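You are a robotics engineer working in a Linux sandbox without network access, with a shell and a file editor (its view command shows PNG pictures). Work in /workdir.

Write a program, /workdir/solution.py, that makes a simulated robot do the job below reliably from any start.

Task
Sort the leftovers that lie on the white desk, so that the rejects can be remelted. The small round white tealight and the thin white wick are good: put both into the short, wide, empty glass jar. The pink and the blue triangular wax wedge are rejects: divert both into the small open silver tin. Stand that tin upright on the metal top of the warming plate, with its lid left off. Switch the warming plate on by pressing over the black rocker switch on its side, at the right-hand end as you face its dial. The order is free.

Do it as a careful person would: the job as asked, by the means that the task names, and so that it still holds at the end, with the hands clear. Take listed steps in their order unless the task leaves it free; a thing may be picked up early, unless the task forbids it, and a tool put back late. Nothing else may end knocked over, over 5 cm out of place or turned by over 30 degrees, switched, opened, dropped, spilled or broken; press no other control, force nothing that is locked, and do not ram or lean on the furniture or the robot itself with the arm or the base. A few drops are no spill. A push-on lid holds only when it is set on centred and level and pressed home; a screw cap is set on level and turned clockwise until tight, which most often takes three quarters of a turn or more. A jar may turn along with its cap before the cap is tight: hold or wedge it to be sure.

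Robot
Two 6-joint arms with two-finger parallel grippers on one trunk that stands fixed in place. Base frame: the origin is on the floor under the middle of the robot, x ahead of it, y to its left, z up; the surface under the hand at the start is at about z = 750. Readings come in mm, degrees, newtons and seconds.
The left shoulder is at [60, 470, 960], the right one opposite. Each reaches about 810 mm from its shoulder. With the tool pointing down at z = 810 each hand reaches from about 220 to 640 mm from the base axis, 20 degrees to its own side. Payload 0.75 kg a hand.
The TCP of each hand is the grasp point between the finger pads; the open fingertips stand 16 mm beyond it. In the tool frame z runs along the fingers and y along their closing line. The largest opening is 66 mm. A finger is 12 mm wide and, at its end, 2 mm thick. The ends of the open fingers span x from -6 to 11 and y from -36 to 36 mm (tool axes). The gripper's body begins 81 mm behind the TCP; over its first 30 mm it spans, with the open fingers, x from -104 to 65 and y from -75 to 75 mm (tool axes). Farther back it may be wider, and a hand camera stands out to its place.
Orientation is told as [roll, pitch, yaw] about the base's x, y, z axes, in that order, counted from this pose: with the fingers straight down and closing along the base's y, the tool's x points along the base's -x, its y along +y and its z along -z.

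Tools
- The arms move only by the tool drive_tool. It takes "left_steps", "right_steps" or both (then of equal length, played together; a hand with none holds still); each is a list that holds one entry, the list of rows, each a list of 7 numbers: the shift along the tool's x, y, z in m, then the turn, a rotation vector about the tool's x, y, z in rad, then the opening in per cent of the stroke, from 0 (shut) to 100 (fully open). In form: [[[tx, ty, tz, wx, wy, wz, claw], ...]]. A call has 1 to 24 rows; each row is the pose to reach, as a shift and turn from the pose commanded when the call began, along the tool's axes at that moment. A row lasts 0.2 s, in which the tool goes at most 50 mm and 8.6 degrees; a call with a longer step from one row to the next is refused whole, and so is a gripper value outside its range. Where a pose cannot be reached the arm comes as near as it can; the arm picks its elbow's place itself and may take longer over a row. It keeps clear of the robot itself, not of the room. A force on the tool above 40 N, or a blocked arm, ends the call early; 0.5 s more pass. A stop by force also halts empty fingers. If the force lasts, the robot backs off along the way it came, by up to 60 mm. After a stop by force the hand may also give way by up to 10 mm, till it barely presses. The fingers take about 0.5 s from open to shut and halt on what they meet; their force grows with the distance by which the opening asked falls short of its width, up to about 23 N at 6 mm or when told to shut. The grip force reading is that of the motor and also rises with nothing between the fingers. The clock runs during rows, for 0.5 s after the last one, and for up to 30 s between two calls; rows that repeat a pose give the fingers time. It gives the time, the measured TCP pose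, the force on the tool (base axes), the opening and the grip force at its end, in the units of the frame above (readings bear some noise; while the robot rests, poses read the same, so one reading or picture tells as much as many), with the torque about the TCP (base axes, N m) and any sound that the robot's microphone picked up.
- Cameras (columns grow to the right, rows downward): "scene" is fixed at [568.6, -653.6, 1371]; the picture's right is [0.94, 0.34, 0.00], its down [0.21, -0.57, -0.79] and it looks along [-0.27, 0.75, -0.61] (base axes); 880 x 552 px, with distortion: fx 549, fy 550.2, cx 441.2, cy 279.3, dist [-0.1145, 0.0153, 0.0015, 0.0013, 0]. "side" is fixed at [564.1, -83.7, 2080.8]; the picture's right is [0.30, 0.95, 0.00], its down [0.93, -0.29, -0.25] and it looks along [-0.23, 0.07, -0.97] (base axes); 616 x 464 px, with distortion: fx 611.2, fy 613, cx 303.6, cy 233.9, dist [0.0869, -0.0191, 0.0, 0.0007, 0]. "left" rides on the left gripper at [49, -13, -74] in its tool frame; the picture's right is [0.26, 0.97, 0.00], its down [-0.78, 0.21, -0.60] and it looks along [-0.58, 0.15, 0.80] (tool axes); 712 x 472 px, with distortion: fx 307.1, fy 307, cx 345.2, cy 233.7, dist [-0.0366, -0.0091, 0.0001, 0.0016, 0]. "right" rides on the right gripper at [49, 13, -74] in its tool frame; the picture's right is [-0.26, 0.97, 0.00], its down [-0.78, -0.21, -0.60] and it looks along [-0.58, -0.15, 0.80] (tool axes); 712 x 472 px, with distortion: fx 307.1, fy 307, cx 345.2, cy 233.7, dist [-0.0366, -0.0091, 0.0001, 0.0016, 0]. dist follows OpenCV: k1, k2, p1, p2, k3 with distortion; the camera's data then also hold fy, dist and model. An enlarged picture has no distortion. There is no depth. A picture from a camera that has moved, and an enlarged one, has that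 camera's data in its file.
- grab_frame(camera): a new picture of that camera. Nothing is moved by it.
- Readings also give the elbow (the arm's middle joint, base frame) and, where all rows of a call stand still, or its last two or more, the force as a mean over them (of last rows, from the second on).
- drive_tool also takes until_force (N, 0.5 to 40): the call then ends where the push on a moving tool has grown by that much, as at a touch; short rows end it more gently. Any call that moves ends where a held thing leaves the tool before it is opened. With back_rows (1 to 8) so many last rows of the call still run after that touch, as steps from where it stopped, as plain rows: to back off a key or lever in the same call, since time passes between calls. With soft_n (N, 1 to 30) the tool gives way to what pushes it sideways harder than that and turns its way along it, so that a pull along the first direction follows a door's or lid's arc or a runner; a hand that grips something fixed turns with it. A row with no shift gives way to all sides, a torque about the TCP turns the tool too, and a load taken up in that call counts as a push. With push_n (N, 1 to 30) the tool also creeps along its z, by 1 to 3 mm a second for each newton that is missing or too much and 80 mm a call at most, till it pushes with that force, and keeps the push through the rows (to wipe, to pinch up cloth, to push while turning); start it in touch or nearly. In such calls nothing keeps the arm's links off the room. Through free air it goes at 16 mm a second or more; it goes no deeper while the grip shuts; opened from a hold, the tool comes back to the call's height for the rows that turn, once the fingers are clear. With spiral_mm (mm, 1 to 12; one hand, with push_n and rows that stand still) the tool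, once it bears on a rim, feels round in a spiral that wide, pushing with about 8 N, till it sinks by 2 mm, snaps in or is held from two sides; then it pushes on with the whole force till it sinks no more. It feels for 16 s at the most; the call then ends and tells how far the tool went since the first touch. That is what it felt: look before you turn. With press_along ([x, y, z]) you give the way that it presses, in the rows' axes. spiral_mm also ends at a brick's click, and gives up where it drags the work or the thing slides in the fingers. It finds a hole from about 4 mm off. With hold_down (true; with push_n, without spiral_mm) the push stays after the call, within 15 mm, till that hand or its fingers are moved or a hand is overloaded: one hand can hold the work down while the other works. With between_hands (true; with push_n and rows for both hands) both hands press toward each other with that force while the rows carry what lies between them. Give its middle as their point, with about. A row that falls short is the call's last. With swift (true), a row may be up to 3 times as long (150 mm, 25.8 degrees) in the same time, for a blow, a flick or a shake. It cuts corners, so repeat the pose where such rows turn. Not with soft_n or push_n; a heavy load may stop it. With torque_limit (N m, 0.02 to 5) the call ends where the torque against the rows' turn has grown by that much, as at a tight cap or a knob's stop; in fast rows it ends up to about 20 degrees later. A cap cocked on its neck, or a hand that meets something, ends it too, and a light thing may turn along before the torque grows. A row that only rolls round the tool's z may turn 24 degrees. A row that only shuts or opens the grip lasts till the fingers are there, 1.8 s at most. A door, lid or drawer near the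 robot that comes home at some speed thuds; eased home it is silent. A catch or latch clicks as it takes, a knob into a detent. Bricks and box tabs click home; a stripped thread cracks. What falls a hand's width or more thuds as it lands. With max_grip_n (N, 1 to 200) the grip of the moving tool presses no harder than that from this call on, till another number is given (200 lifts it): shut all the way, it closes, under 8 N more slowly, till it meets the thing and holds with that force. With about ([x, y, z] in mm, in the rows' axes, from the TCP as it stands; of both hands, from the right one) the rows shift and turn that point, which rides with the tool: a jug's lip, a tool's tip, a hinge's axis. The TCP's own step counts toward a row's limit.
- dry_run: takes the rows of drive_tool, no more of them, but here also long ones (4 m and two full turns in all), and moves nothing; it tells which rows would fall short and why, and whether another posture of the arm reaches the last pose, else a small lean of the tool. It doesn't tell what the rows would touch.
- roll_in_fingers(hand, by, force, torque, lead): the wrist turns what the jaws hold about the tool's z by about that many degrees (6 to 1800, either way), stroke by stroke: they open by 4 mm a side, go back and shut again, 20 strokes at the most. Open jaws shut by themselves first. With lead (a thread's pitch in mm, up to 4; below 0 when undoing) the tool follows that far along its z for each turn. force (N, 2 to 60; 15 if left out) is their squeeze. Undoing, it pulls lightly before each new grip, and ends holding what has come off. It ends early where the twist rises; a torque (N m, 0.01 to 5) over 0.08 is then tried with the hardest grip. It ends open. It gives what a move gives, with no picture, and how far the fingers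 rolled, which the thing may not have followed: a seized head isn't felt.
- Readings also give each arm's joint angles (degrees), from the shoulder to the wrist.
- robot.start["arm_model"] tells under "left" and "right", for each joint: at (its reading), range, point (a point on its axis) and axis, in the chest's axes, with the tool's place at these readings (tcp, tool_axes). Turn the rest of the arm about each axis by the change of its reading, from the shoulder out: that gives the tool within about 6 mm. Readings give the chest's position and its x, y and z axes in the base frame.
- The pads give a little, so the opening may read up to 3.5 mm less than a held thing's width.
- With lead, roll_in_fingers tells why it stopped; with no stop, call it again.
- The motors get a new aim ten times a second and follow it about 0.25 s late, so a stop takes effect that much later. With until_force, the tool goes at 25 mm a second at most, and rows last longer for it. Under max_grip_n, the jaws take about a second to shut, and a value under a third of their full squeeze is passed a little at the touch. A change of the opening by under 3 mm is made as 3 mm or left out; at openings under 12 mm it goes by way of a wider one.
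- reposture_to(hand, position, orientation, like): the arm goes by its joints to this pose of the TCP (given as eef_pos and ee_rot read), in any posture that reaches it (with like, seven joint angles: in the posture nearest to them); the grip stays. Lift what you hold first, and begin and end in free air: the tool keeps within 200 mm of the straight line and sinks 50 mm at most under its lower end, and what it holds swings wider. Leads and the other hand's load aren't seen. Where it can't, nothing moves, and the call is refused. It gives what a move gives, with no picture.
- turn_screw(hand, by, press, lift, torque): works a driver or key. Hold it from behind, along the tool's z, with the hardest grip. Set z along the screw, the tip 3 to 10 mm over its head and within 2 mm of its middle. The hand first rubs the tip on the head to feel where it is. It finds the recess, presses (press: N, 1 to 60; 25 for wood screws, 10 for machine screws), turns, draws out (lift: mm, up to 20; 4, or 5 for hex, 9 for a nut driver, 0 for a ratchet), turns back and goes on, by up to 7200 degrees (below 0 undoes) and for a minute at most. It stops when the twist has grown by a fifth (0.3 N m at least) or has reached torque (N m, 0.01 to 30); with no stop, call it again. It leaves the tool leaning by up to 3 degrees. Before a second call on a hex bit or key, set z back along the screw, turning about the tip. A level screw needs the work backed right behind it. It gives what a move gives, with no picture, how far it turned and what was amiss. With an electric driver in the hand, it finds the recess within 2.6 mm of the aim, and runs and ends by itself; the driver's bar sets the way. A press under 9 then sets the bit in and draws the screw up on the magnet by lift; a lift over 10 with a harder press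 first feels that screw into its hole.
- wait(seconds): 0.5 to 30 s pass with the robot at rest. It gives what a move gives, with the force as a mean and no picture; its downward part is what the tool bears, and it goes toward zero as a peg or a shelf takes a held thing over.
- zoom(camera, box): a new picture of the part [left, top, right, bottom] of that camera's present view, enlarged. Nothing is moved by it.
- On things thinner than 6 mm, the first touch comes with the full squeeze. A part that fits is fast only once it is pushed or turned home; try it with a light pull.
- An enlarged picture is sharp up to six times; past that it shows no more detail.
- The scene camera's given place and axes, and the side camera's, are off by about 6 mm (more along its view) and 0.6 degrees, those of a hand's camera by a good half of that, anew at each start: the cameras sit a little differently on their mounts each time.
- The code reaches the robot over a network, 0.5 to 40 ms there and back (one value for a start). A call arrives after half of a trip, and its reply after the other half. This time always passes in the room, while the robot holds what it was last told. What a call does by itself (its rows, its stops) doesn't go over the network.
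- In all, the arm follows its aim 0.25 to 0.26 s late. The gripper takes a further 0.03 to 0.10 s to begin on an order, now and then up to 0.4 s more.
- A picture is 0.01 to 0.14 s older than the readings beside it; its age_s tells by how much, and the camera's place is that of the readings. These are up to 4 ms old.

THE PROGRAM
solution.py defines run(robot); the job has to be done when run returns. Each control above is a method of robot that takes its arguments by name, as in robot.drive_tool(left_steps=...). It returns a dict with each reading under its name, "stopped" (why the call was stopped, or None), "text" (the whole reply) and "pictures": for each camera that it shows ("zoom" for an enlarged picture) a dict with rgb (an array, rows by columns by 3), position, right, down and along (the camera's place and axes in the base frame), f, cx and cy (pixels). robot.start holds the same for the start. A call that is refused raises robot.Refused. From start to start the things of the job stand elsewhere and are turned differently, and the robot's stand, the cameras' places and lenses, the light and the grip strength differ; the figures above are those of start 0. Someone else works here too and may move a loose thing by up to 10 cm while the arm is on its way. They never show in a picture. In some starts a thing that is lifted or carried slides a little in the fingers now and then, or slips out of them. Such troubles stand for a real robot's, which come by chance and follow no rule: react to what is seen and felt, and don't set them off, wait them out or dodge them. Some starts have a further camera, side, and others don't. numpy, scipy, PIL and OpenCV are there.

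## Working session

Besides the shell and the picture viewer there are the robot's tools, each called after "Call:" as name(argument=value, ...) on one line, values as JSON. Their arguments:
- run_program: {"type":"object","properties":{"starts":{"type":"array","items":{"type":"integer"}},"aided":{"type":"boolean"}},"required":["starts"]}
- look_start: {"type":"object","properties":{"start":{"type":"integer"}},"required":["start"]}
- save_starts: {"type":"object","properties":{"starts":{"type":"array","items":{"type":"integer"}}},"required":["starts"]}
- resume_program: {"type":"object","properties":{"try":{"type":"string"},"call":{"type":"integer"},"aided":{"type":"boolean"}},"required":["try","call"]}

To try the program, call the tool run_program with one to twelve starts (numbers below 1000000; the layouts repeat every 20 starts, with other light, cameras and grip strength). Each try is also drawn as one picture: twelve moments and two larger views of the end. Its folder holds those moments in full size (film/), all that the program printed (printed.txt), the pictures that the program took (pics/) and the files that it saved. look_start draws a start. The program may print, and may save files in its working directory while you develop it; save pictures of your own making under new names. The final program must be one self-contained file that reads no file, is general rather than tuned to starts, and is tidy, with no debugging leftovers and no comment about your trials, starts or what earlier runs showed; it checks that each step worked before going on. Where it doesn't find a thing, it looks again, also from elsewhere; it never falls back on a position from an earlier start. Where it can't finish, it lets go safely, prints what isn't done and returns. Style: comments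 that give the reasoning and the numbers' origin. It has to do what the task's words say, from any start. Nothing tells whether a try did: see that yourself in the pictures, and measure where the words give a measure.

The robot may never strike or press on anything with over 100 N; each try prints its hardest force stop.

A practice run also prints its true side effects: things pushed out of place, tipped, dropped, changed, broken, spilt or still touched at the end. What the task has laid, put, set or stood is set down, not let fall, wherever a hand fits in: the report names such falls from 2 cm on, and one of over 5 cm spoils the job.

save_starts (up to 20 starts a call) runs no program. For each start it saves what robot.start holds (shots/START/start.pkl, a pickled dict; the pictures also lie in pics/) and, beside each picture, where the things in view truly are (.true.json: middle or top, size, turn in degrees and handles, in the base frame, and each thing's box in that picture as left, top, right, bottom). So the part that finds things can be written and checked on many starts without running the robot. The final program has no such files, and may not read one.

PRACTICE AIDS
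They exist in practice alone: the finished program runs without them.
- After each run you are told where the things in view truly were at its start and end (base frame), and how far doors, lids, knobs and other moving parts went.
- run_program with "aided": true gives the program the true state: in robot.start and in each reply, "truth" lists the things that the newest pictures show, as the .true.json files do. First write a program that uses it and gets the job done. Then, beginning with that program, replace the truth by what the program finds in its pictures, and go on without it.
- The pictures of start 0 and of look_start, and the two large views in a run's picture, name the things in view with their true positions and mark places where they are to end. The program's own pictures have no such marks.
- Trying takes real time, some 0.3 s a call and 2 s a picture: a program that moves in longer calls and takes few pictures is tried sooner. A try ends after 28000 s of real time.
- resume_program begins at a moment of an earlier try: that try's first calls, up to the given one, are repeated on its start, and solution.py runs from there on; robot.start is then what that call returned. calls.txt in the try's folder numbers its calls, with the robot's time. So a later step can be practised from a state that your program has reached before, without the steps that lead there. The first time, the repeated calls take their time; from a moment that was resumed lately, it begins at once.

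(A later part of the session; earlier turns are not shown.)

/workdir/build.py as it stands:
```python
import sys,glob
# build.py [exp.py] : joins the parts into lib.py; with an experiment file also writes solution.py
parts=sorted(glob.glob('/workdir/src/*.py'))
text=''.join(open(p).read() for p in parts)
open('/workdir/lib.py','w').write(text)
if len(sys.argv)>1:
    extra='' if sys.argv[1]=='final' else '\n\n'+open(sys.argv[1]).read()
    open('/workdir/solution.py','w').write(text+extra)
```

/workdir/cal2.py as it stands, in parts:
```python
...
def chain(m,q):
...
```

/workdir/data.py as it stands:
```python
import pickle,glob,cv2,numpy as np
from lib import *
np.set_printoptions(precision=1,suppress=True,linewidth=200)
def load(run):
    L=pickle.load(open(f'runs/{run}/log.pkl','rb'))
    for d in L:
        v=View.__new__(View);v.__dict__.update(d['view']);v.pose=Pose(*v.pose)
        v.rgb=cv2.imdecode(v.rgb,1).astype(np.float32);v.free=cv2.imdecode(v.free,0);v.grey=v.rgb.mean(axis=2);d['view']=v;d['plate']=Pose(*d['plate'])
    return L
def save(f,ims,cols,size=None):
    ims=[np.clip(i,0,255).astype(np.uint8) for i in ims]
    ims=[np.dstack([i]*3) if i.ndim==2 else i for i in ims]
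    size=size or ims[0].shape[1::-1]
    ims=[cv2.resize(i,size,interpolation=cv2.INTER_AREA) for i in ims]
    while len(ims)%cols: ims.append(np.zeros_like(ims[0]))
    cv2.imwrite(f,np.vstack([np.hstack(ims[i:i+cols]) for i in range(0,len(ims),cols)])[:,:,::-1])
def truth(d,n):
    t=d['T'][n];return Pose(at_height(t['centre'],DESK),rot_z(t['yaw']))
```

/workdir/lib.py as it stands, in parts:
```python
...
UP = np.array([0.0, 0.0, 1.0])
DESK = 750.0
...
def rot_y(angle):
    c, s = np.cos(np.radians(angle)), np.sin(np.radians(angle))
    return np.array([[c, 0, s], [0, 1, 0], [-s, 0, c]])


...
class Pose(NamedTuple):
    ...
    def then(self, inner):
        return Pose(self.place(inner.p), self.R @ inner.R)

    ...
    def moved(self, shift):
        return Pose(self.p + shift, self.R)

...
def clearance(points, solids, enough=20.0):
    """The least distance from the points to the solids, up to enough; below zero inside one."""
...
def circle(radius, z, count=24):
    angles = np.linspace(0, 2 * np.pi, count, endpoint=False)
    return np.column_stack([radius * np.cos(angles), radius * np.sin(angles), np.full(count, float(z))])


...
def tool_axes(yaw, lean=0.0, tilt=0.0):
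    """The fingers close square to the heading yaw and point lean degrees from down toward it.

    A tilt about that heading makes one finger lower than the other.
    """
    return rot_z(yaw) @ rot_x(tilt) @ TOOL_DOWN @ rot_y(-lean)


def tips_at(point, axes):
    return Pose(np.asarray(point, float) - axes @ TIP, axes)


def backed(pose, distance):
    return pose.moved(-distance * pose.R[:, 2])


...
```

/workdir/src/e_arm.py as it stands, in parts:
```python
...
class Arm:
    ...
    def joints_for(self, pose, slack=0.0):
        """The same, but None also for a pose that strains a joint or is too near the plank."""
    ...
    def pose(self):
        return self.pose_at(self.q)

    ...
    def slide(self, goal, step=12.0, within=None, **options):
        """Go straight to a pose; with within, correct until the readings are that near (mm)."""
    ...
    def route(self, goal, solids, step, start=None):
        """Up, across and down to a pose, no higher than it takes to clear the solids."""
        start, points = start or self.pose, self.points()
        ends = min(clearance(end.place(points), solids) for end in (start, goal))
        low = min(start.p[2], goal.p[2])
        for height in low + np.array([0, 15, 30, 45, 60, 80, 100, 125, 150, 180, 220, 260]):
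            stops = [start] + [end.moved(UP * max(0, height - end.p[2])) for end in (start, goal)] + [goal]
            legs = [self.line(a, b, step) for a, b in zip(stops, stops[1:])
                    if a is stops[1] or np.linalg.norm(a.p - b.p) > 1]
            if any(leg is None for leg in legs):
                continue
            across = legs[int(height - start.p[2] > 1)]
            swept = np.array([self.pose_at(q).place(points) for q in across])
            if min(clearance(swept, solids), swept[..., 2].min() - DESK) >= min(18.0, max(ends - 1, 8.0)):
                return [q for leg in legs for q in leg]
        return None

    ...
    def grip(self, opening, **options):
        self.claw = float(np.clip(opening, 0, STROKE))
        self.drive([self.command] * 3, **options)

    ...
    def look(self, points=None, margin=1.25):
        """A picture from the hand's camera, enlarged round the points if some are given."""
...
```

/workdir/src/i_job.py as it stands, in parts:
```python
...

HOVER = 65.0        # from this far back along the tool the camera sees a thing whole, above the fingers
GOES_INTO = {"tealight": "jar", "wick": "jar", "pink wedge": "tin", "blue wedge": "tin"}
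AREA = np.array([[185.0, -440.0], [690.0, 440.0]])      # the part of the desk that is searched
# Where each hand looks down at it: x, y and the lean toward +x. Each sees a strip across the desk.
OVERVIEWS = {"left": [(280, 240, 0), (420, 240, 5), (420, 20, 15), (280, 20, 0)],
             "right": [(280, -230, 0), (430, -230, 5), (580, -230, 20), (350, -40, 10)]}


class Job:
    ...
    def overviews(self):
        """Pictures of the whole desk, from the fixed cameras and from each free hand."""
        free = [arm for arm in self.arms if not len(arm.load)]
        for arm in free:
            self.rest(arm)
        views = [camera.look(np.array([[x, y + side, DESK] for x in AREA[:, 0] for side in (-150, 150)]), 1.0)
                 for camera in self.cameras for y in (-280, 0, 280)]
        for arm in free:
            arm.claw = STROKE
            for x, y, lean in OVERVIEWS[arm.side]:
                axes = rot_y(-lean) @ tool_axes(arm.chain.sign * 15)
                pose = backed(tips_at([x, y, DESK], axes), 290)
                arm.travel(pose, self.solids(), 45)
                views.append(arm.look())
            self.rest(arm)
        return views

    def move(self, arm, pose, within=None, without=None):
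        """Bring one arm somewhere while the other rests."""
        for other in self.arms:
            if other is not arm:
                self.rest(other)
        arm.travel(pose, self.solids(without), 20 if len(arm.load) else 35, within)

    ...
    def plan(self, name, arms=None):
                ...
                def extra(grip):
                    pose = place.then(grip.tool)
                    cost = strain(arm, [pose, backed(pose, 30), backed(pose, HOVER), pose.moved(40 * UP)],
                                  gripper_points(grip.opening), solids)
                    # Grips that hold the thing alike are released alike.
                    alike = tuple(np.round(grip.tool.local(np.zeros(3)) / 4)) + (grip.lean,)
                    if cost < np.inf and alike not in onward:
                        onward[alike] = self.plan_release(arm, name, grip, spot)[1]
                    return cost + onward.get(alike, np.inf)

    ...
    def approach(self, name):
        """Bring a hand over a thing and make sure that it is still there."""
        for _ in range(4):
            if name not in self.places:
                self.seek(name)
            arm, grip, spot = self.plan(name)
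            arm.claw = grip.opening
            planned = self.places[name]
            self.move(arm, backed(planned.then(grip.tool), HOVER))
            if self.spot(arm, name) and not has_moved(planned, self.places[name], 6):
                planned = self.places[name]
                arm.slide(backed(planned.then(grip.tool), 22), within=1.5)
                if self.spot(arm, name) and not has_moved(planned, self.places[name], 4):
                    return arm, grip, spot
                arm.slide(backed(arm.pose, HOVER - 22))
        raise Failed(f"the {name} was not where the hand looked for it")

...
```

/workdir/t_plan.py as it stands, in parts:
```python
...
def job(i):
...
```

View /tmp/a.png

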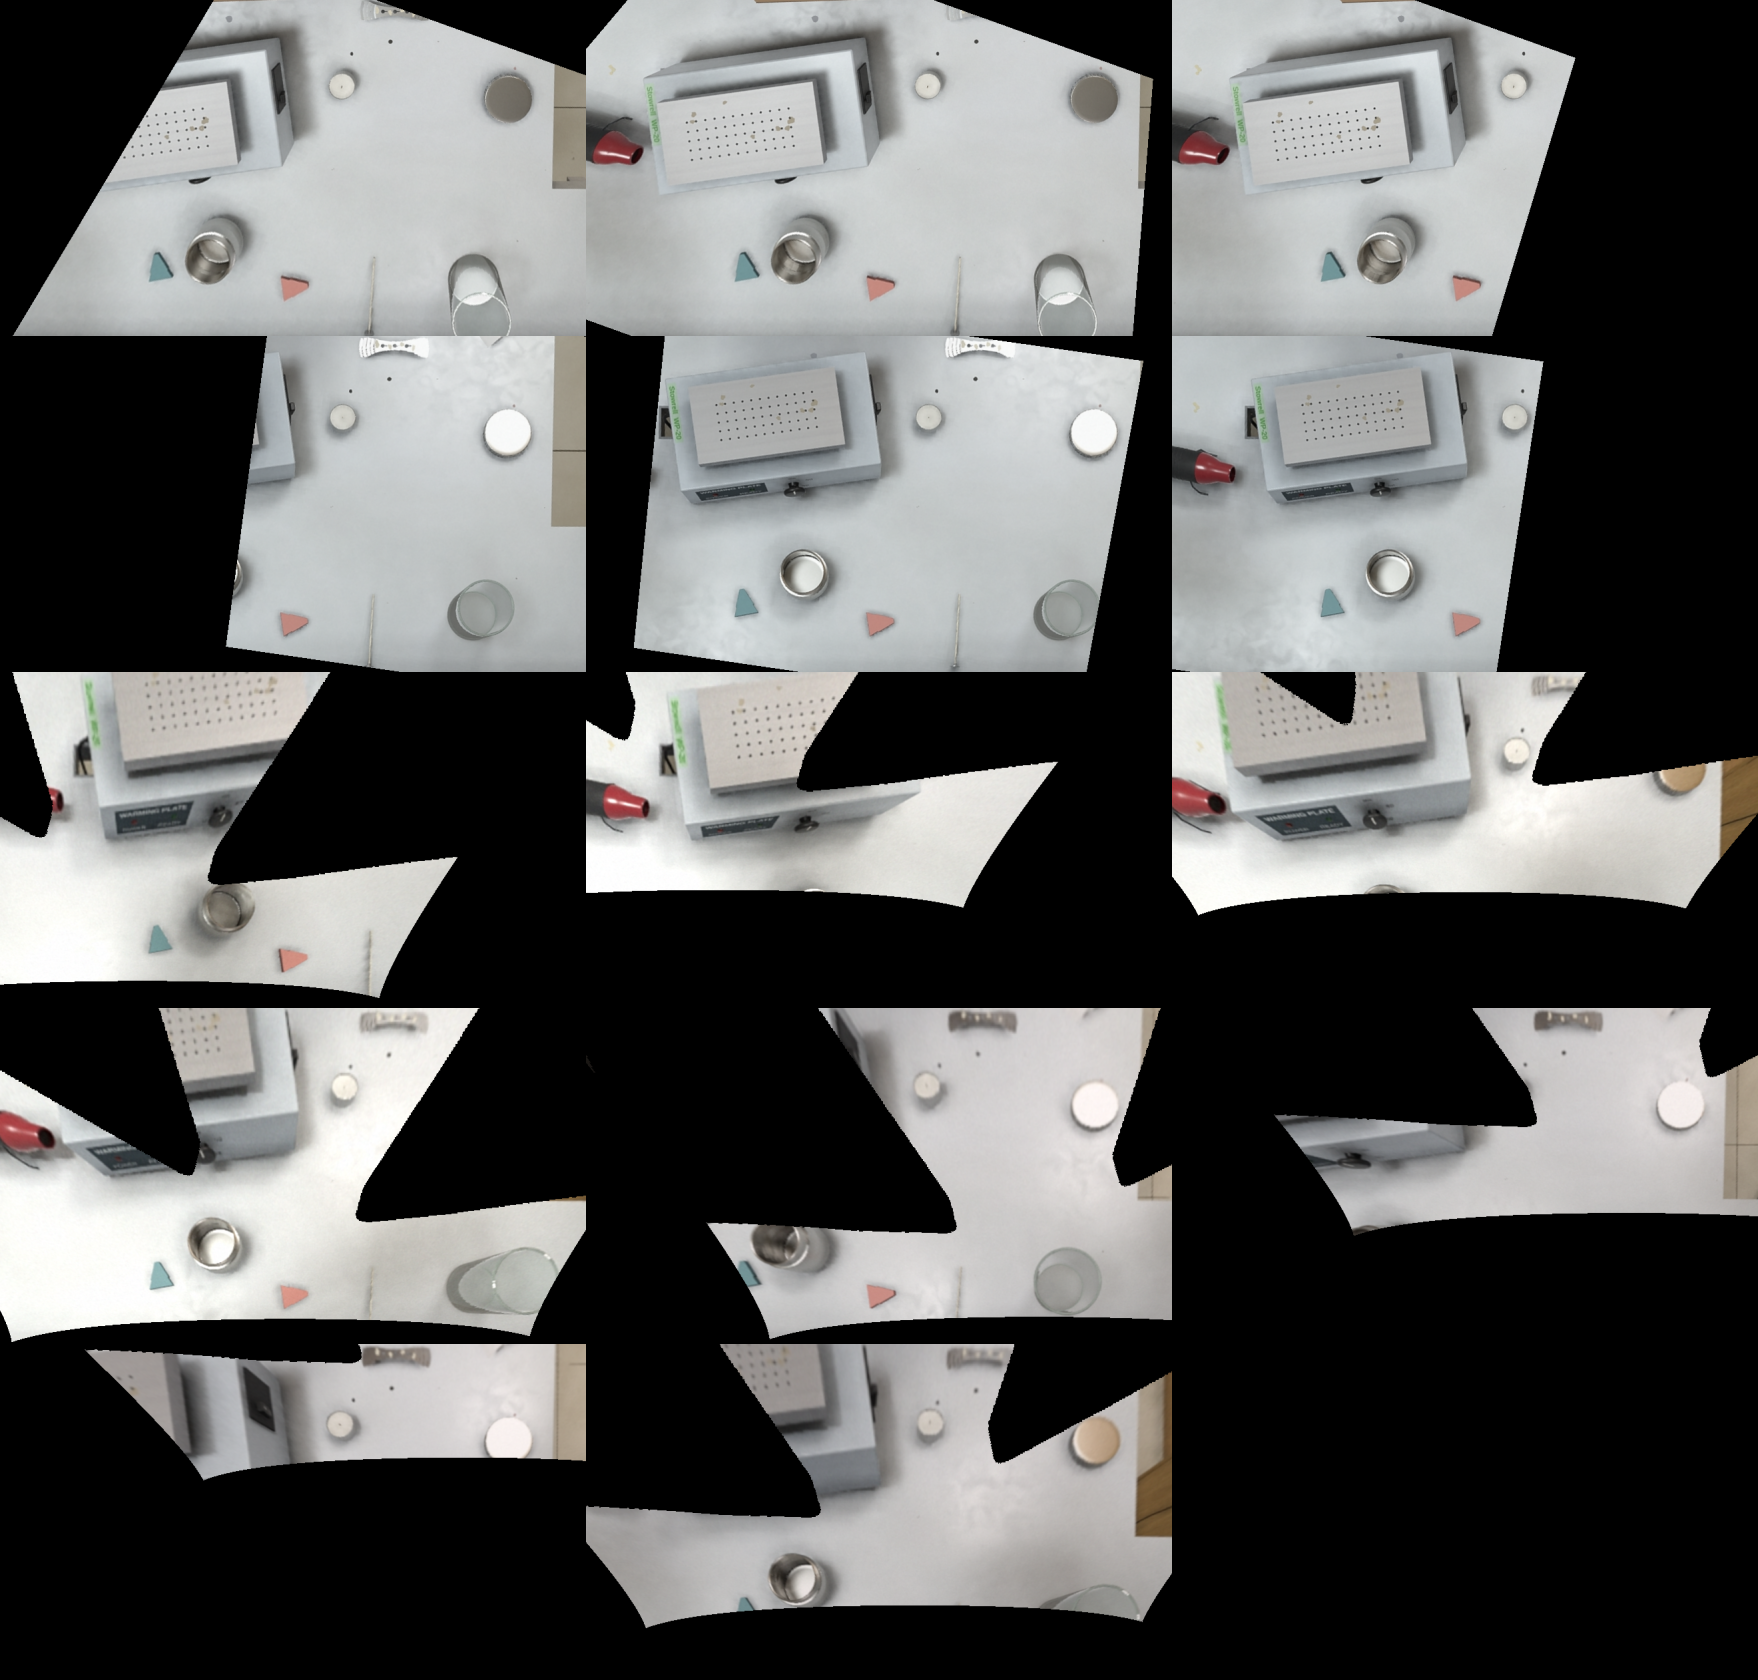

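```bash
cd /workdir && python3 - <<'E'
from data import *
ims=[]
for run in ('013_start0','013_start1','013_start3'):
    L=load(run)
    for tag,k in (('spot wick',0),('hold wick',1),('check wick',0),('check blue wedge',0)):
        D=[d for d in L if d['tag']==tag];ims.append(D[min(k,len(D)-1)]['view'].rgb[:330,90:620])
save('/tmp/a.png',ims,4,(424,264))
E
```

```text
(no output)
```

View /tmp/a.png

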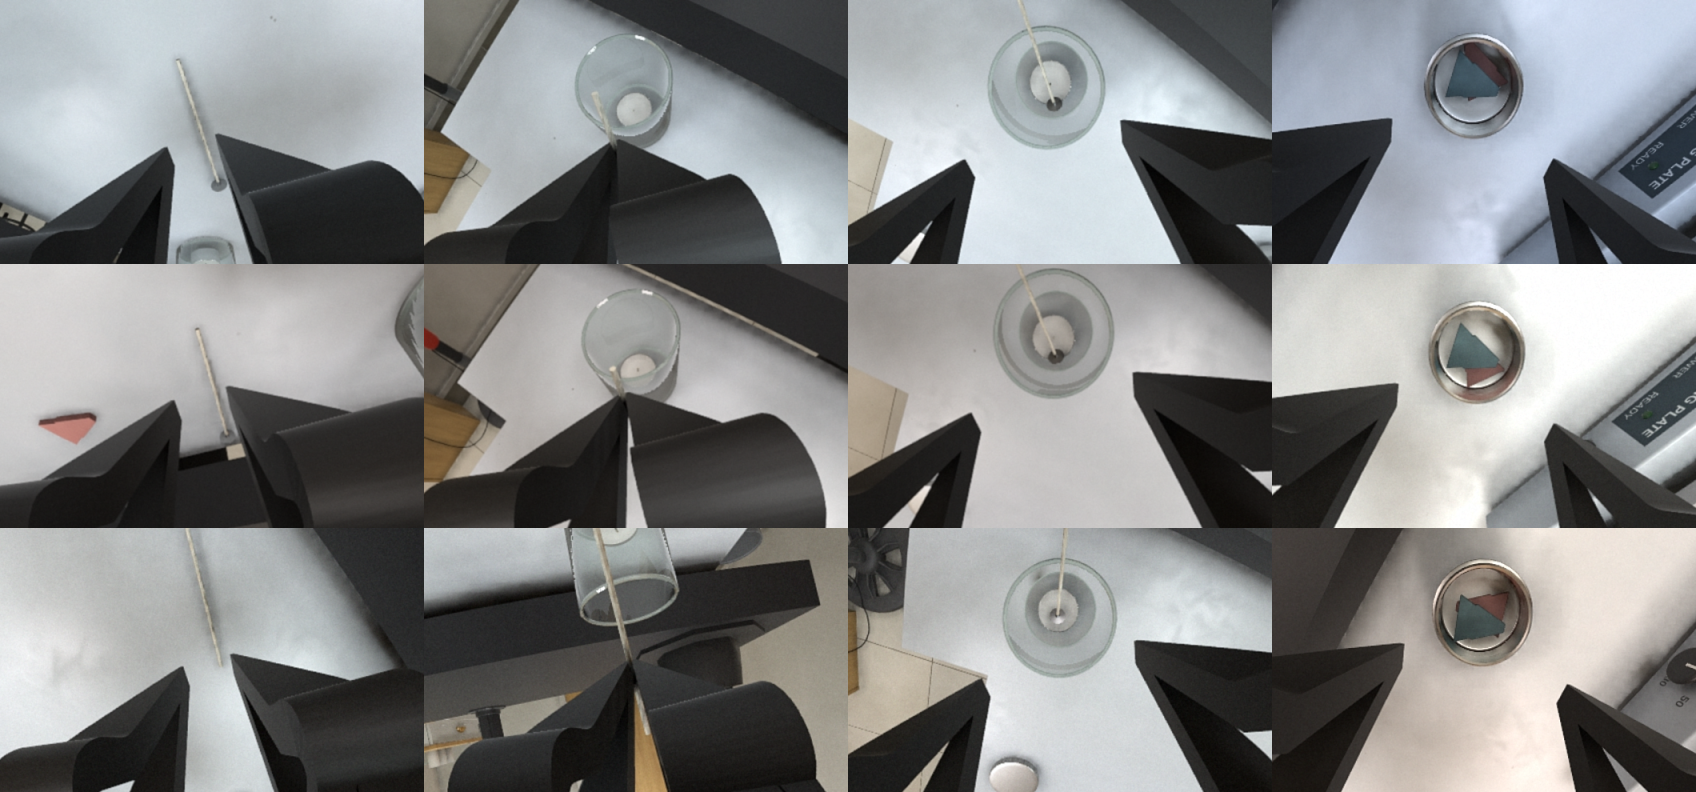

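```bash
cd /workdir && python3 - <<'E'
def sub(f,a,b,n=1):
    s=open(f).read();assert a in s,(f,a);open(f,'w').write(s.replace(a,b) if n==0 else s.replace(a,b,n))
f='src/e_arm.py'
sub(f,'''            if min(clearance(swept, solids), swept[..., 2].min() - DESK) >= min(18.0, max(ends - 1, 8.0)):
''','''            # The jar may have been moved unseen, so all but the shortest ways pass above its rim.
            floor = DESK if np.linalg.norm(swept - swept[0], axis=2).max() < 30 else DESK + 82
            if min(clearance(swept, solids), swept[..., 2].min() - floor) >= min(18.0, max(ends - 1, 8.0)):
''')
f='src/i_job.py'
sub(f,'''HOVER = 65.0        # from this far back along the tool the camera sees a thing whole, above the fingers
''','''HOVER = 65.0        # from this far back along the tool the camera sees a thing whole, above the fingers
HIGH_HOVER = 100.0  # and from this far its neighbours too
''')
sub(f,'''OVERVIEWS = {"left": [(280, 240, 0), (420, 240, 5), (420, 20, 15), (280, 20, 0)],
             "right": [(280, -230, 0), (430, -230, 5), (580, -230, 20), (350, -40, 10)]}
''','''OVERVIEWS = {"left": [(240, 260, -5), (390, 260, 0), (400, 30, 12), (240, 30, -3)],
             "right": [(240, -250, -5), (400, -250, 0), (560, -230, 18), (300, -40, 3)]}
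''')
sub(f,'''        views = [camera.look(np.array([[x, y + side, DESK] for x in AREA[:, 0] for side in (-150, 150)]), 1.0)
                 for camera in self.cameras for y in (-280, 0, 280)]
''','''        views = [camera.look(circle(165, DESK, 8) + [x, y, 0], 1.0)
                 for camera in self.cameras for x, y in TILES]
''')
sub(f,'''# Where each hand looks''','''TILES = [(300, -280), (300, 0), (300, 280), (540, -260), (540, -20)]     # and the fixed cameras' parts of it
# Where each hand looks''')
sub(f,"backed(pose, 30), backed(pose, HOVER), pose.moved(40 * UP)","backed(pose, 30), backed(pose, HIGH_HOVER), pose.moved(40 * UP)")
sub(f,"self.move(arm, backed(planned.then(grip.tool), HOVER))","self.move(arm, backed(planned.then(grip.tool), HIGH_HOVER))")
sub(f,"arm.slide(backed(arm.pose, HOVER - 22))","arm.slide(backed(arm.pose, HIGH_HOVER - 22))")
E
python3 build.py e_truth.py; cat t_ov.py | head -20; python3 - <<'E'
from t_plan import *
j=job(0)
for arm in j.arms:
    for x,y,lean in OVERVIEWS[arm.side]:
        axes = rot_y(-lean) @ tool_axes(arm.chain.sign * 15)
        print(arm.side,x,y,arm.joints_for(backed(tips_at([x, y, DESK], axes), 290)))
E
python3 t_plan.py | cut -c1-75 | grep -E "RELAY|FAIL| T"
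```

```text
from t_plan import *
j=job(0)
for a in j.arms:
    for x,y,lean in OVERVIEWS[a.side]:
        p=backed(tips_at([x,y,DESK],rot_y(-lean)@tool_axes(a.chain.sign*15)),290);print(a.side,p.p,a.joints_for(p),a.chain.joints(p))
left 240 260 [ 43.  -9. 102.   3.  91.  28.]
left 390 260 [32.  7. 82.  0. 91. 17.]
left 400 30 [ 62.  31.  47. -11.  96.  45.]
left 240 30 [ 65.  28.  50.   3. 103.  50.]
right 240 -250 [ 44.  -8. 100.   3.  91.  29.]
right 400 -250 [33. 10. 78.  0. 92. 18.]
right 560 -230 [ 35.  12.  79. -11.  74.  21.]
right 300 -40 [63. 27. 53. -3. 99. 48.]
 2 | teal r   0/ 0 w38+18 z804 | wick r  -5/21 T20 w2+12 z838 RELAY | pink 
 4 | teal r   0/ 0 w38+18 z804 | wick r  25/28 T-12 w2+12 z838 RELAY | pink
 9 | teal r   0/ 0 w38+18 z804 | wick r  15/35 T-12 w2+12 z776 | pink r   0
18 | teal r   0/ 0 w38+18 z804 | wick r  25/37 T20 w2+12 z776 | pink l  20/
```

Call:
run_program(starts=[4,8,13,18,22], aided=true)

```text
start 4: the program ran to its end; ended at 344 s after 268 calls; force stops 0; side effects: none; picture: runs/016_start4/film.png
truly, at the start (base frame, mm): tealight middle [433.0, -256.0, 758.0], turned -115.0 degrees; empty candle jar middle [308.0, -186.0, 794.0], turned -109.0 degrees; waxed wick middle [227.0, -106.0, 758.0], turned -100.0 degrees; wax wedge middle [303.0, -2.0, 753.0], turned 157.0 degrees; candle tin middle [348.0, 121.0, 775.0], turned -26.0 degrees; wax wedge middle [343.0, 218.0, 753.0], turned 26.0 degrees; warming plate top [537.0, 159.0, 862.0], turned -82.0 degrees; warming plate switch middle [568.0, 6.0, 806.0], turned to -0.0 degrees (shut 0.0, open 24.0); warming plate dial middle [452.0, 125.0, 795.0], turned to 0.0 degrees (shut 0.0, open 210.0); warming plate middle [541.0, 151.0, 806.0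], turned -82.0 degrees; candle tin lid middle [550.0, -320.0, 755.0], turned -90.0 degrees; waxy wick holder middle [680.0, -150.0, 754.0], turned -90.0 degrees; heat gun middle [500.0, 452.0, 774.0], turned -103.0 degrees
truly, at the end (base frame, mm): tealight middle [304.0, -186.0, 765.0], turned -100.0 degrees; empty candle jar middle [307.0, -185.0, 794.0], turned -109.0 degrees; waxed wick middle [316.0, -197.0, 820.0], turned -57.0 degrees; wax wedge middle [536.0, 161.0, 869.0], turned 163.0 degrees; candle tin middle [535.0, 159.0, 887.0], turned -2.0 degrees; wax wedge middle [527.0, 157.0, 875.0], turned 86.0 degrees; warming plate top [537.0, 159.0, 862.0], turned -82.0 degrees; warming plate switch middle [568.0, 6.0, 806.0], turned to 24.0 degrees (shut 0.0, open 24.0); heat gun switch middle [508.0, 491.0, 803.0], turned to -0.0 degrees (shut 0.0, open 24.0); heat gun middle [500.0, 452.0, 774.0], turned -103.0 degrees; heat gun cord middle [548.0, 701.0, 947.0]; wax wedge middle [261.0, 720.0, 753.0], turned 50.0 degrees; candle tin lid middle [550.0, -320.0, 755.0], turned -90.0 degrees; wax wedge middle [214.0, 726.0, 753.0], turned -75.0 degrees; wax wedge middle [303.0, 755.0, 753.0], turned -80.0 degrees; wax wedge middle [243.0, 760.0, 753.0], turned 110.0 degrees
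truly, parts that move: warming plate switch turns from 0 (shut) to 24 (open) degrees: -0 at the start, -0 to 24 on the way, 24 at the end; warming plate dial turns from 0 (shut) to 210 (open) degrees: 0 at the start, 0 to 0 on the way, 0 at the end; heat gun switch turns from 0 (shut) to 24 (open) degrees: -0 at the start, -0 to -0 on the way, -0 at the end; front box flap turns from 0 (shut) to 200 (open) degrees: 181.1 at the start, 181.1 to 181.1 on the way, 181.1 at the end; tare key slides from 0 (shut) to 2 (open) mm: -0 at the start, -0 to -0 on the way, -0 at the end; left box flap turns from 0 (shut) to 200 (open) degrees: 158.1 at the start, 158.1 to 158.1 on the way, 158.1 at the end
plate [ 3.4 -5.5  0. ] -82.3
tealight right lean 0 width 38 op 36.5 err [-0.9 -0.6 -0.5]
release lean 0 low 803.7 err [-1.3 -0.8 -0.2]
== tealight [ -3.  -1. -29.] 0
wick right lean 15 width 2.5 op 1.6 err [ 1.   1.  -1.5]
  hold wick [-4.4  4.6 -1.6] tilt 23 op 1.4
wick right lean 5 width 2.5 op 1.4 err [-1.6 -0.4 -1.2]
  hold wick [-0.9  5.7 -1.9] tilt 30 op 1.4
release lean 55 low 785.2 err [-0.3 -0.8  1.1]
== wick [  9. -12.  26.] 56
pink wedge left lean 0 width 39 op 38.1 err [-1.2  2.6 -0.6]
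release lean 0 low 796.1 err [-1.   0.9  0.5]
== pink wedge [  0.   1. -18.] 0
blue wedge left lean 0 width 34.5 op 33.5 err [-0.3 -0.3 -0.3]
  hold blue wedge [5.1 0.5 0.1] tilt 4 op 33.5
release lean 0 low 800.5 err [ 0.1 -0.1  4.9]
== blue wedge [-11.  -1. -12.] 0
tin left lean 10 width 2 op 2.7 err [ 1.8 -0.7 -0.4]
  hold tin [ 4.7  5.6 -2.4] tilt 2 op 2.7
== tin [-5.4  5.5 25. ] 0
press 2 [-3.3  1.4  3.2] True

start 8: the program ran to its end; ended at 296 s after 238 calls; force stops 0; side effects: none; picture: runs/016_start8/film.png
truly, at the start (base frame, mm): tealight middle [515.0, -130.0, 758.0], turned 29.0 degrees; empty candle jar middle [355.0, -364.0, 794.0], turned -40.0 degrees; waxed wick middle [423.0, -143.0, 758.0], turned 17.0 degrees; wax wedge middle [221.0, -54.0, 753.0], turned -108.0 degrees; candle tin middle [261.0, 43.0, 775.0], turned -22.0 degrees; wax wedge middle [255.0, 176.0, 753.0], turned -57.0 degrees; warming plate top [537.0, 109.0, 862.0], turned -82.0 degrees; warming plate switch middle [568.0, -44.0, 806.0], turned to -0.0 degrees (shut 0.0, open 24.0); warming plate dial middle [452.0, 75.0, 795.0], turned to 0.0 degrees (shut 0.0, open 210.0); warming plate middle [541.0, 101.0, 806.0], turned -82.0 degrees; candle tin lid middle [550.0, -370.0, 755.0], turned -90.0 degrees; heat gun middle [500.0, 402.0, 774.0], turned -103.0 degrees; heat gun switch middle [508.0, 441.0, 803.0], turned to -0.0 degrees (shut 0.0, open 24.0); waxy wick holder middle [680.0, -200.0, 754.0], turned -90.0 degrees
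truly, at the end (base frame, mm): tealight middle [356.0, -367.0, 765.0], turned 13.0 degrees; empty candle jar middle [355.0, -365.0, 794.0], turned -40.0 degrees; waxed wick middle [345.0, -377.0, 822.0], turned -137.0 degrees; wax wedge middle [537.0, 115.0, 869.0], turned 73.0 degrees; candle tin middle [539.0, 104.0, 887.0], turned 45.0 degrees; wax wedge middle [534.0, 101.0, 875.0], turned -16.0 degrees; warming plate top [537.0, 109.0, 862.0], turned -82.0 degrees; warming plate switch middle [568.0, -44.0, 806.0], turned to 24.0 degrees (shut 0.0, open 24.0); heat gun switch middle [508.0, 441.0, 803.0], turned to -0.0 degrees (shut 0.0, open 24.0); heat gun cord middle [548.0, 651.0, 947.0]; heat gun middle [500.0, 402.0, 774.0], turned -103.0 degrees; wax wedge middle [261.0, 670.0, 753.0], turned 50.0 degrees; wax wedge middle [303.0, 705.0, 753.0], turned -80.0 degrees; candle tin lid middle [550.0, -370.0, 755.0], turned -90.0 degrees; wax wedge middle [214.0, 676.0, 753.0], turned -75.0 degrees; wax wedge middle [243.0, 710.0, 753.0], turned 110.0 degrees
truly, parts that move: warming plate switch turns from 0 (shut) to 24 (open) degrees: -0 at the start, -0 to 24 on the way, 24 at the end; warming plate dial turns from 0 (shut) to 210 (open) degrees: 0 at the start, 0 to 0 on the way, 0 at the end; heat gun switch turns from 0 (shut) to 24 (open) degrees: -0 at the start, -0 to -0 on the way, -0 at the end; front box flap turns from 0 (shut) to 200 (open) degrees: 181.1 at the start, 181.1 to 181.1 on the way, 181.1 at the end; tare key slides from 0 (shut) to 2 (open) mm: -0 at the start, -0 to -0 on the way, -0 at the end
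plate [-3.1  1.4  0. ] -81.6
tealight right lean 10 width 38 op 36.5 err [ 1.9 -0.4  0.4]
release lean 10 low 801.5 err [-2.2 -1.3 -2.8]
== tealight [  1.  -2. -29.] 0
wick right lean 5 width 2.5 op 1.4 err [ 1.2  2.  -1.8]
  hold wick [-4.5 -2.2 -2.2] tilt 50 op 1.4
release lean 45 low 791.8 err [-1.  -1.   0.4]
== wick [-10. -12.  28.] 51
pink wedge left lean 10 width 34.5 op 33.8 err [-0.4 -0.7 -1.5]
release lean 10 low 797.6 err [ 1.7 -0.6  4.3]
  MOVED tin [-7. -4.  0.] t 185.7 [40, 578] doing pink wedge
== pink wedge [  8.   5. -18.] 0
blue wedge left lean -10 width 39 op 38.1 err [ 1.7  0.3 -0.7]
release lean 10 low 796.8 err [-0.5  1.2  0.7]
== blue wedge [ -1.   3. -12.] 14
  MOVED tin [6. 0. 1.] t 231.2 [44, 576] doing tin
tin left lean 10 width 2 op 3.2 err [ 2.   0.3 -0.5]
  hold tin [-4.1 -1.   0.6] tilt 2 op 2.6
== tin [ 5.1 -6.4 25. ] 0
press 4 [-3.7  1.   2.1] True

start 13: the program ran to its end; ended at 311 s after 246 calls; force stops 0; side effects: none; picture: runs/016_start13/film.png
truly, at the start (base frame, mm): tealight middle [580.0, -228.0, 758.0], turned -136.0 degrees; empty candle jar middle [269.0, -302.0, 794.0], turned -163.0 degrees; waxed wick middle [270.0, -125.0, 758.0], turned 94.0 degrees; wax wedge middle [341.0, -68.0, 753.0], turned -122.0 degrees; candle tin middle [273.0, 120.0, 775.0], turned -60.0 degrees; wax wedge middle [304.0, 249.0, 753.0], turned -1.0 degrees; warming plate top [537.0, 159.0, 862.0], turned -82.0 degrees; warming plate switch middle [568.0, 6.0, 806.0], turned to -0.0 degrees (shut 0.0, open 24.0); warming plate dial middle [452.0, 125.0, 795.0], turned to 0.0 degrees (shut 0.0, open 210.0); warming plate middle [541.0, 151.0, 806.0], turned -82.0 degrees; candle tin lid middle [550.0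, -320.0, 755.0], turned -90.0 degrees
truly, at the end (base frame, mm): tealight middle [271.0, -301.0, 765.0], turned -123.0 degrees; empty candle jar middle [269.0, -302.0, 794.0], turned -162.0 degrees; waxed wick middle [250.0, -314.0, 825.0], turned -151.0 degrees; wax wedge middle [538.0, 162.0, 869.0], turned 8.0 degrees; candle tin middle [540.0, 158.0, 887.0], turned 52.0 degrees; wax wedge middle [531.0, 161.0, 875.0], turned 39.0 degrees; warming plate top [537.0, 159.0, 862.0], turned -82.0 degrees; warming plate switch middle [568.0, 6.0, 806.0], turned to 24.0 degrees (shut 0.0, open 24.0); heat gun switch middle [508.0, 491.0, 803.0], turned to -0.0 degrees (shut 0.0, open 24.0); heat gun middle [500.0, 452.0, 774.0], turned -103.0 degrees; heat gun cord middle [548.0, 701.0, 947.0]; candle tin lid middle [550.0, -320.0, 755.0], turned -90.0 degrees; warming plate dial middle [452.0, 125.0, 795.0], turned to 0.0 degrees (shut 0.0, open 210.0); warming plate middle [541.0, 151.0, 806.0], turned -82.0 degrees
truly, parts that move: warming plate switch turns from 0 (shut) to 24 (open) degrees: -0 at the start, -0 to 24 on the way, 24 at the end; warming plate dial turns from 0 (shut) to 210 (open) degrees: 0 at the start, 0 to 0 on the way, 0 at the end; heat gun switch turns from 0 (shut) to 24 (open) degrees: -0 at the start, -0 to -0 on the way, -0 at the end; front box flap turns from 0 (shut) to 200 (open) degrees: 181.1 at the start, 181.1 to 181.1 on the way, 181.1 at the end; tare key slides from 0 (shut) to 2 (open) mm: -0 at the start, -0 to -0 on the way, -0 at the end; left box flap turns from 0 (shut) to 200 (open) degrees: 158.1 at the start, 158.1 to 158.1 on the way, 158.1 at the end
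plate [-3.7  2.4  0. ] -81.4
tealight right lean 10 width 38 op 36.5 err [0.4 1.  1.1]
release lean 10 low 801.3 err [-2.  -1.5 -3. ]
== tealight [  2.   1. -29.] 0
wick right lean 25 width 2.5 op 1.5 err [1.4 0.2 0.5]
release lean 45 low 776.2 err [-0.4 -0.7 -0.4]
== wick [-19. -12.  31.] 59
pink wedge right lean 20 width 39 op 38.0 err [ 1.2 -0.4  0.5]
release lean 20 low 795.1 err [-1.  -0.2 -1.1]
== pink wedge [  2.  -1. -18.] 0
blue wedge left lean 0 width 39 op 38.0 err [ 0.9 -0.5  0.5]
release lean 0 low 796.5 err [-1.5  0.8  0.8]
== blue wedge [  3.   5. -12.] 0
tin left lean 0 width 2 op 3.6 err [-0.6 -0.7  0. ]
== tin [ 6.7 -3.4 25. ] 0
press 6 [-2.9  2.4  1.8] True

start 18: the program ran to its end; ended at 293 s after 232 calls; force stops 0; side effects: none; picture: runs/016_start18/film.png
truly, at the start (base frame, mm): tealight middle [497.0, -139.0, 758.0], turned 37.0 degrees; empty candle jar middle [338.0, -296.0, 794.0], turned -99.0 degrees; waxed wick middle [227.0, -116.0, 758.0], turned -82.0 degrees; wax wedge middle [218.0, 28.0, 753.0], turned -59.0 degrees; candle tin middle [341.0, 88.0, 775.0], turned 47.0 degrees; wax wedge middle [395.0, 304.0, 753.0], turned -60.0 degrees; warming plate top [537.0, 159.0, 862.0], turned -82.0 degrees; warming plate switch middle [568.0, 6.0, 806.0], turned to -0.0 degrees (shut 0.0, open 24.0); warming plate dial middle [452.0, 125.0, 795.0], turned to 0.0 degrees (shut 0.0, open 210.0); warming plate middle [541.0, 151.0, 806.0], turned -82.0 degrees; candle tin lid middle [550.0, -320.0, 755.0], turned -90.0 degrees; waxy wick holder middle [680.0, -150.0, 754.0], turned -90.0 degrees
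truly, at the end (base frame, mm): tealight middle [336.0, -298.0, 765.0], turned 37.0 degrees; empty candle jar middle [338.0, -296.0, 794.0], turned -99.0 degrees; waxed wick middle [322.0, -306.0, 823.0], turned -150.0 degrees; wax wedge middle [530.0, 164.0, 869.0], turned -11.0 degrees; candle tin middle [535.0, 156.0, 887.0], turned -15.0 degrees; wax wedge middle [539.0, 150.0, 875.0], turned 170.0 degrees; warming plate top [537.0, 159.0, 862.0], turned -82.0 degrees; warming plate switch middle [568.0, 6.0, 806.0], turned to 24.0 degrees (shut 0.0, open 24.0); heat gun switch middle [508.0, 491.0, 803.0], turned to -0.0 degrees (shut 0.0, open 24.0); heat gun middle [500.0, 452.0, 774.0], turned -103.0 degrees; heat gun cord middle [548.0, 701.0, 947.0]; wax wedge middle [261.0, 720.0, 753.0], turned 50.0 degrees; candle tin lid middle [550.0, -320.0, 755.0], turned -90.0 degrees; wax wedge middle [214.0, 726.0, 753.0], turned -75.0 degrees; warming plate dial middle [452.0, 125.0, 795.0], turned to 0.0 degrees (shut 0.0, open 210.0); warming plate middle [541.0, 151.0, 806.0], turned -82.0 degrees
truly, parts that move: warming plate switch turns from 0 (shut) to 24 (open) degrees: -0 at the start, -0 to 24 on the way, 24 at the end; warming plate dial turns from 0 (shut) to 210 (open) degrees: 0 at the start, 0 to 0 on the way, 0 at the end; heat gun switch turns from 0 (shut) to 24 (open) degrees: -0 at the start, -0 to -0 on the way, -0 at the end; front box flap turns from 0 (shut) to 200 (open) degrees: 181.1 at the start, 181.1 to 181.1 on the way, 181.1 at the end; left box flap turns from 0 (shut) to 200 (open) degrees: 158.1 at the start, 158.1 to 158.1 on the way, 158.1 at the end; tare key slides from 0 (shut) to 2 (open) mm: -0 at the start, -0 to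 -0 on the way, -0 at the end
plate [-1.1 -0.8  0. ] -81.8
tealight right lean 0 width 38 op 36.6 err [-1.   0.  -2.4]
release lean 0 low 802.4 err [-1.3 -0.8 -1.5]
== tealight [ -2.  -2. -29.] 0
wick right lean 25 width 2.5 op 1.5 err [ 2.1  0.  -0.6]
release lean 37 low 776.6 err [-1.7 -1.3  0.7]
== wick [-16. -10.  29.] 54
pink wedge left lean 20 width 34.5 op 33.8 err [ 0.9 -1.3 -0.5]
release lean 20 low 790.3 err [-1.6 -0.  -0. ]
== pink wedge [ -9.   0. -18.] 0
blue wedge left lean 10 width 34.5 op 33.8 err [-0.1  0.2  0.2]
release lean 10 low 796.2 err [ 0.3 -0.3  0.3]
== blue wedge [  8.   1. -12.] 0
tin left lean 0 width 2 op 2.1 err [ 1.1  0.7 -0.3]
== tin [-0.9 -2.2 25. ] 0
press 6 [-2.6  1.5 -0.3] True

start 22: the program ran to its end; ended at 383 s after 312 calls; force stops 0; side effects: none; picture: runs/016_start22/film.png
truly, at the start (base frame, mm): tealight middle [476.0, -278.0, 758.0], turned 103.0 degrees; empty candle jar middle [354.0, -305.0, 794.0], turned 157.0 degrees; waxed wick middle [222.0, -224.0, 758.0], turned -91.0 degrees; wax wedge middle [282.0, 77.0, 753.0], turned -171.0 degrees; candle tin middle [213.0, 27.0, 775.0], turned 167.0 degrees; wax wedge middle [322.0, 157.0, 753.0], turned -133.0 degrees; warming plate top [487.0, 109.0, 862.0], turned -82.0 degrees; warming plate switch middle [518.0, -44.0, 806.0], turned to -0.0 degrees (shut 0.0, open 24.0); warming plate dial middle [402.0, 75.0, 795.0], turned to 0.0 degrees (shut 0.0, open 210.0); warming plate middle [491.0, 101.0, 806.0], turned -82.0 degrees; candle tin lid middle [500.0, -370.0, 755.0], turned -90.0 degrees; front box flap middle [721.0, -69.0, 974.0], turned to 181.1 degrees (shut 0.0, open 200.0); tissue middle [703.0, -351.0, 755.0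], its own corners [[631.0, -342.0, 750.0], [689.0, -422.0, 752.0], [775.0, -362.0, 754.0], [716.0, -279.0, 750.0]], 85% lying open; heat gun middle [450.0, 402.0, 774.0], turned -103.0 degrees
truly, at the end (base frame, mm): tealight middle [351.0, -307.0, 765.0], turned 105.0 degrees; empty candle jar middle [354.0, -305.0, 794.0], turned 157.0 degrees; waxed wick middle [329.0, -307.0, 826.0], turned 173.0 degrees; wax wedge middle [484.0, 108.0, 869.0], turned -106.0 degrees; candle tin middle [484.0, 108.0, 887.0], turned -120.0 degrees; wax wedge middle [485.0, 105.0, 875.0], turned 58.0 degrees; warming plate top [487.0, 109.0, 862.0], turned -82.0 degrees; warming plate switch middle [518.0, -44.0, 806.0], turned to 24.0 degrees (shut 0.0, open 24.0); heat gun switch middle [458.0, 441.0, 803.0], turned to -0.0 degrees (shut 0.0, open 24.0); heat gun cord middle [498.0, 651.0, 947.0]; heat gun middle [450.0, 402.0, 774.0], turned -103.0 degrees; candle tin lid middle [500.0, -370.0, 755.0], turned -90.0 degrees; wax wedge middle [211.0, 670.0, 753.0], turned 50.0 degrees; wax wedge middle [253.0, 705.0, 753.0], turned -80.0 degrees; wax wedge middle [164.0, 676.0, 753.0], turned -75.0 degrees; wax wedge middle [193.0, 710.0, 753.0], turned 110.0 degrees
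truly, parts that move: warming plate switch turns from 0 (shut) to 24 (open) degrees: -0 at the start, -0 to 24 on the way, 24 at the end; warming plate dial turns from 0 (shut) to 210 (open) degrees: 0 at the start, 0 to 0 on the way, 0 at the end; front box flap turns from 0 (shut) to 200 (open) degrees: 181.1 at the start, 181.1 to 181.1 on the way, 181.1 at the end; heat gun switch turns from 0 (shut) to 24 (open) degrees: -0 at the start, -0 to -0 on the way, -0 at the end; tare key slides from 0 (shut) to 2 (open) mm: -0 at the start, -0 to -0 on the way, -0 at the end
plate [3.  1.7 0. ] -81.7
tealight right lean 0 width 38 op 36.6 err [0.3 0.1 0.2]
release lean 0 low 802.4 err [-1.4 -1.2 -1.5]
== tealight [ -3.  -2. -29.] 0
wick right lean -15 width 2.5 op 0.0 err [-1.  -2.9 -0.8]
wick: the fingers are 0.0 mm apart on the wick, not 2
recover wick 0.0 [ 228. -233.  768.]
  seek wick [225.0, -224.0, 757.0] 30
wick right lean -5 width 2.5 op 1.4 err [ 1.  -0.6 -2.8]
wick right lean 25 width 2.5 op 1.4 err [-2.2 -1.1  0.2]
  hold wick [ 3.3 -4.5  4. ] tilt 73 op 1.4
release lean 45 low 776.9 err [-1.  -1.3  0.2]
== wick [-25.  -2.  32.] 67
pink wedge left lean 0 width 39 op 38.2 err [-0.2 -1.4 -0.6]
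release lean 0 low 795.1 err [-1.8  1.5 -0.5]
== pink wedge [ -1.   1. -18.] 0
blue wedge left lean -10 width 39 op 38.2 err [-1.4  1.1 -0.7]
  hold blue wedge [ 4.7 -2.   0.2] tilt 0 op 38.2
release lean 10 low 799.4 err [-2.1 -1.3  3.4]
== blue wedge [ -4.  -1. -12.] 0
tin left lean 0 width 2 op 2.3 err [-0.6  0.3 -0.9]
== tin [-6.  -2.7 25. ] 0
press 6 [-3.   2.2  1.8] True
```

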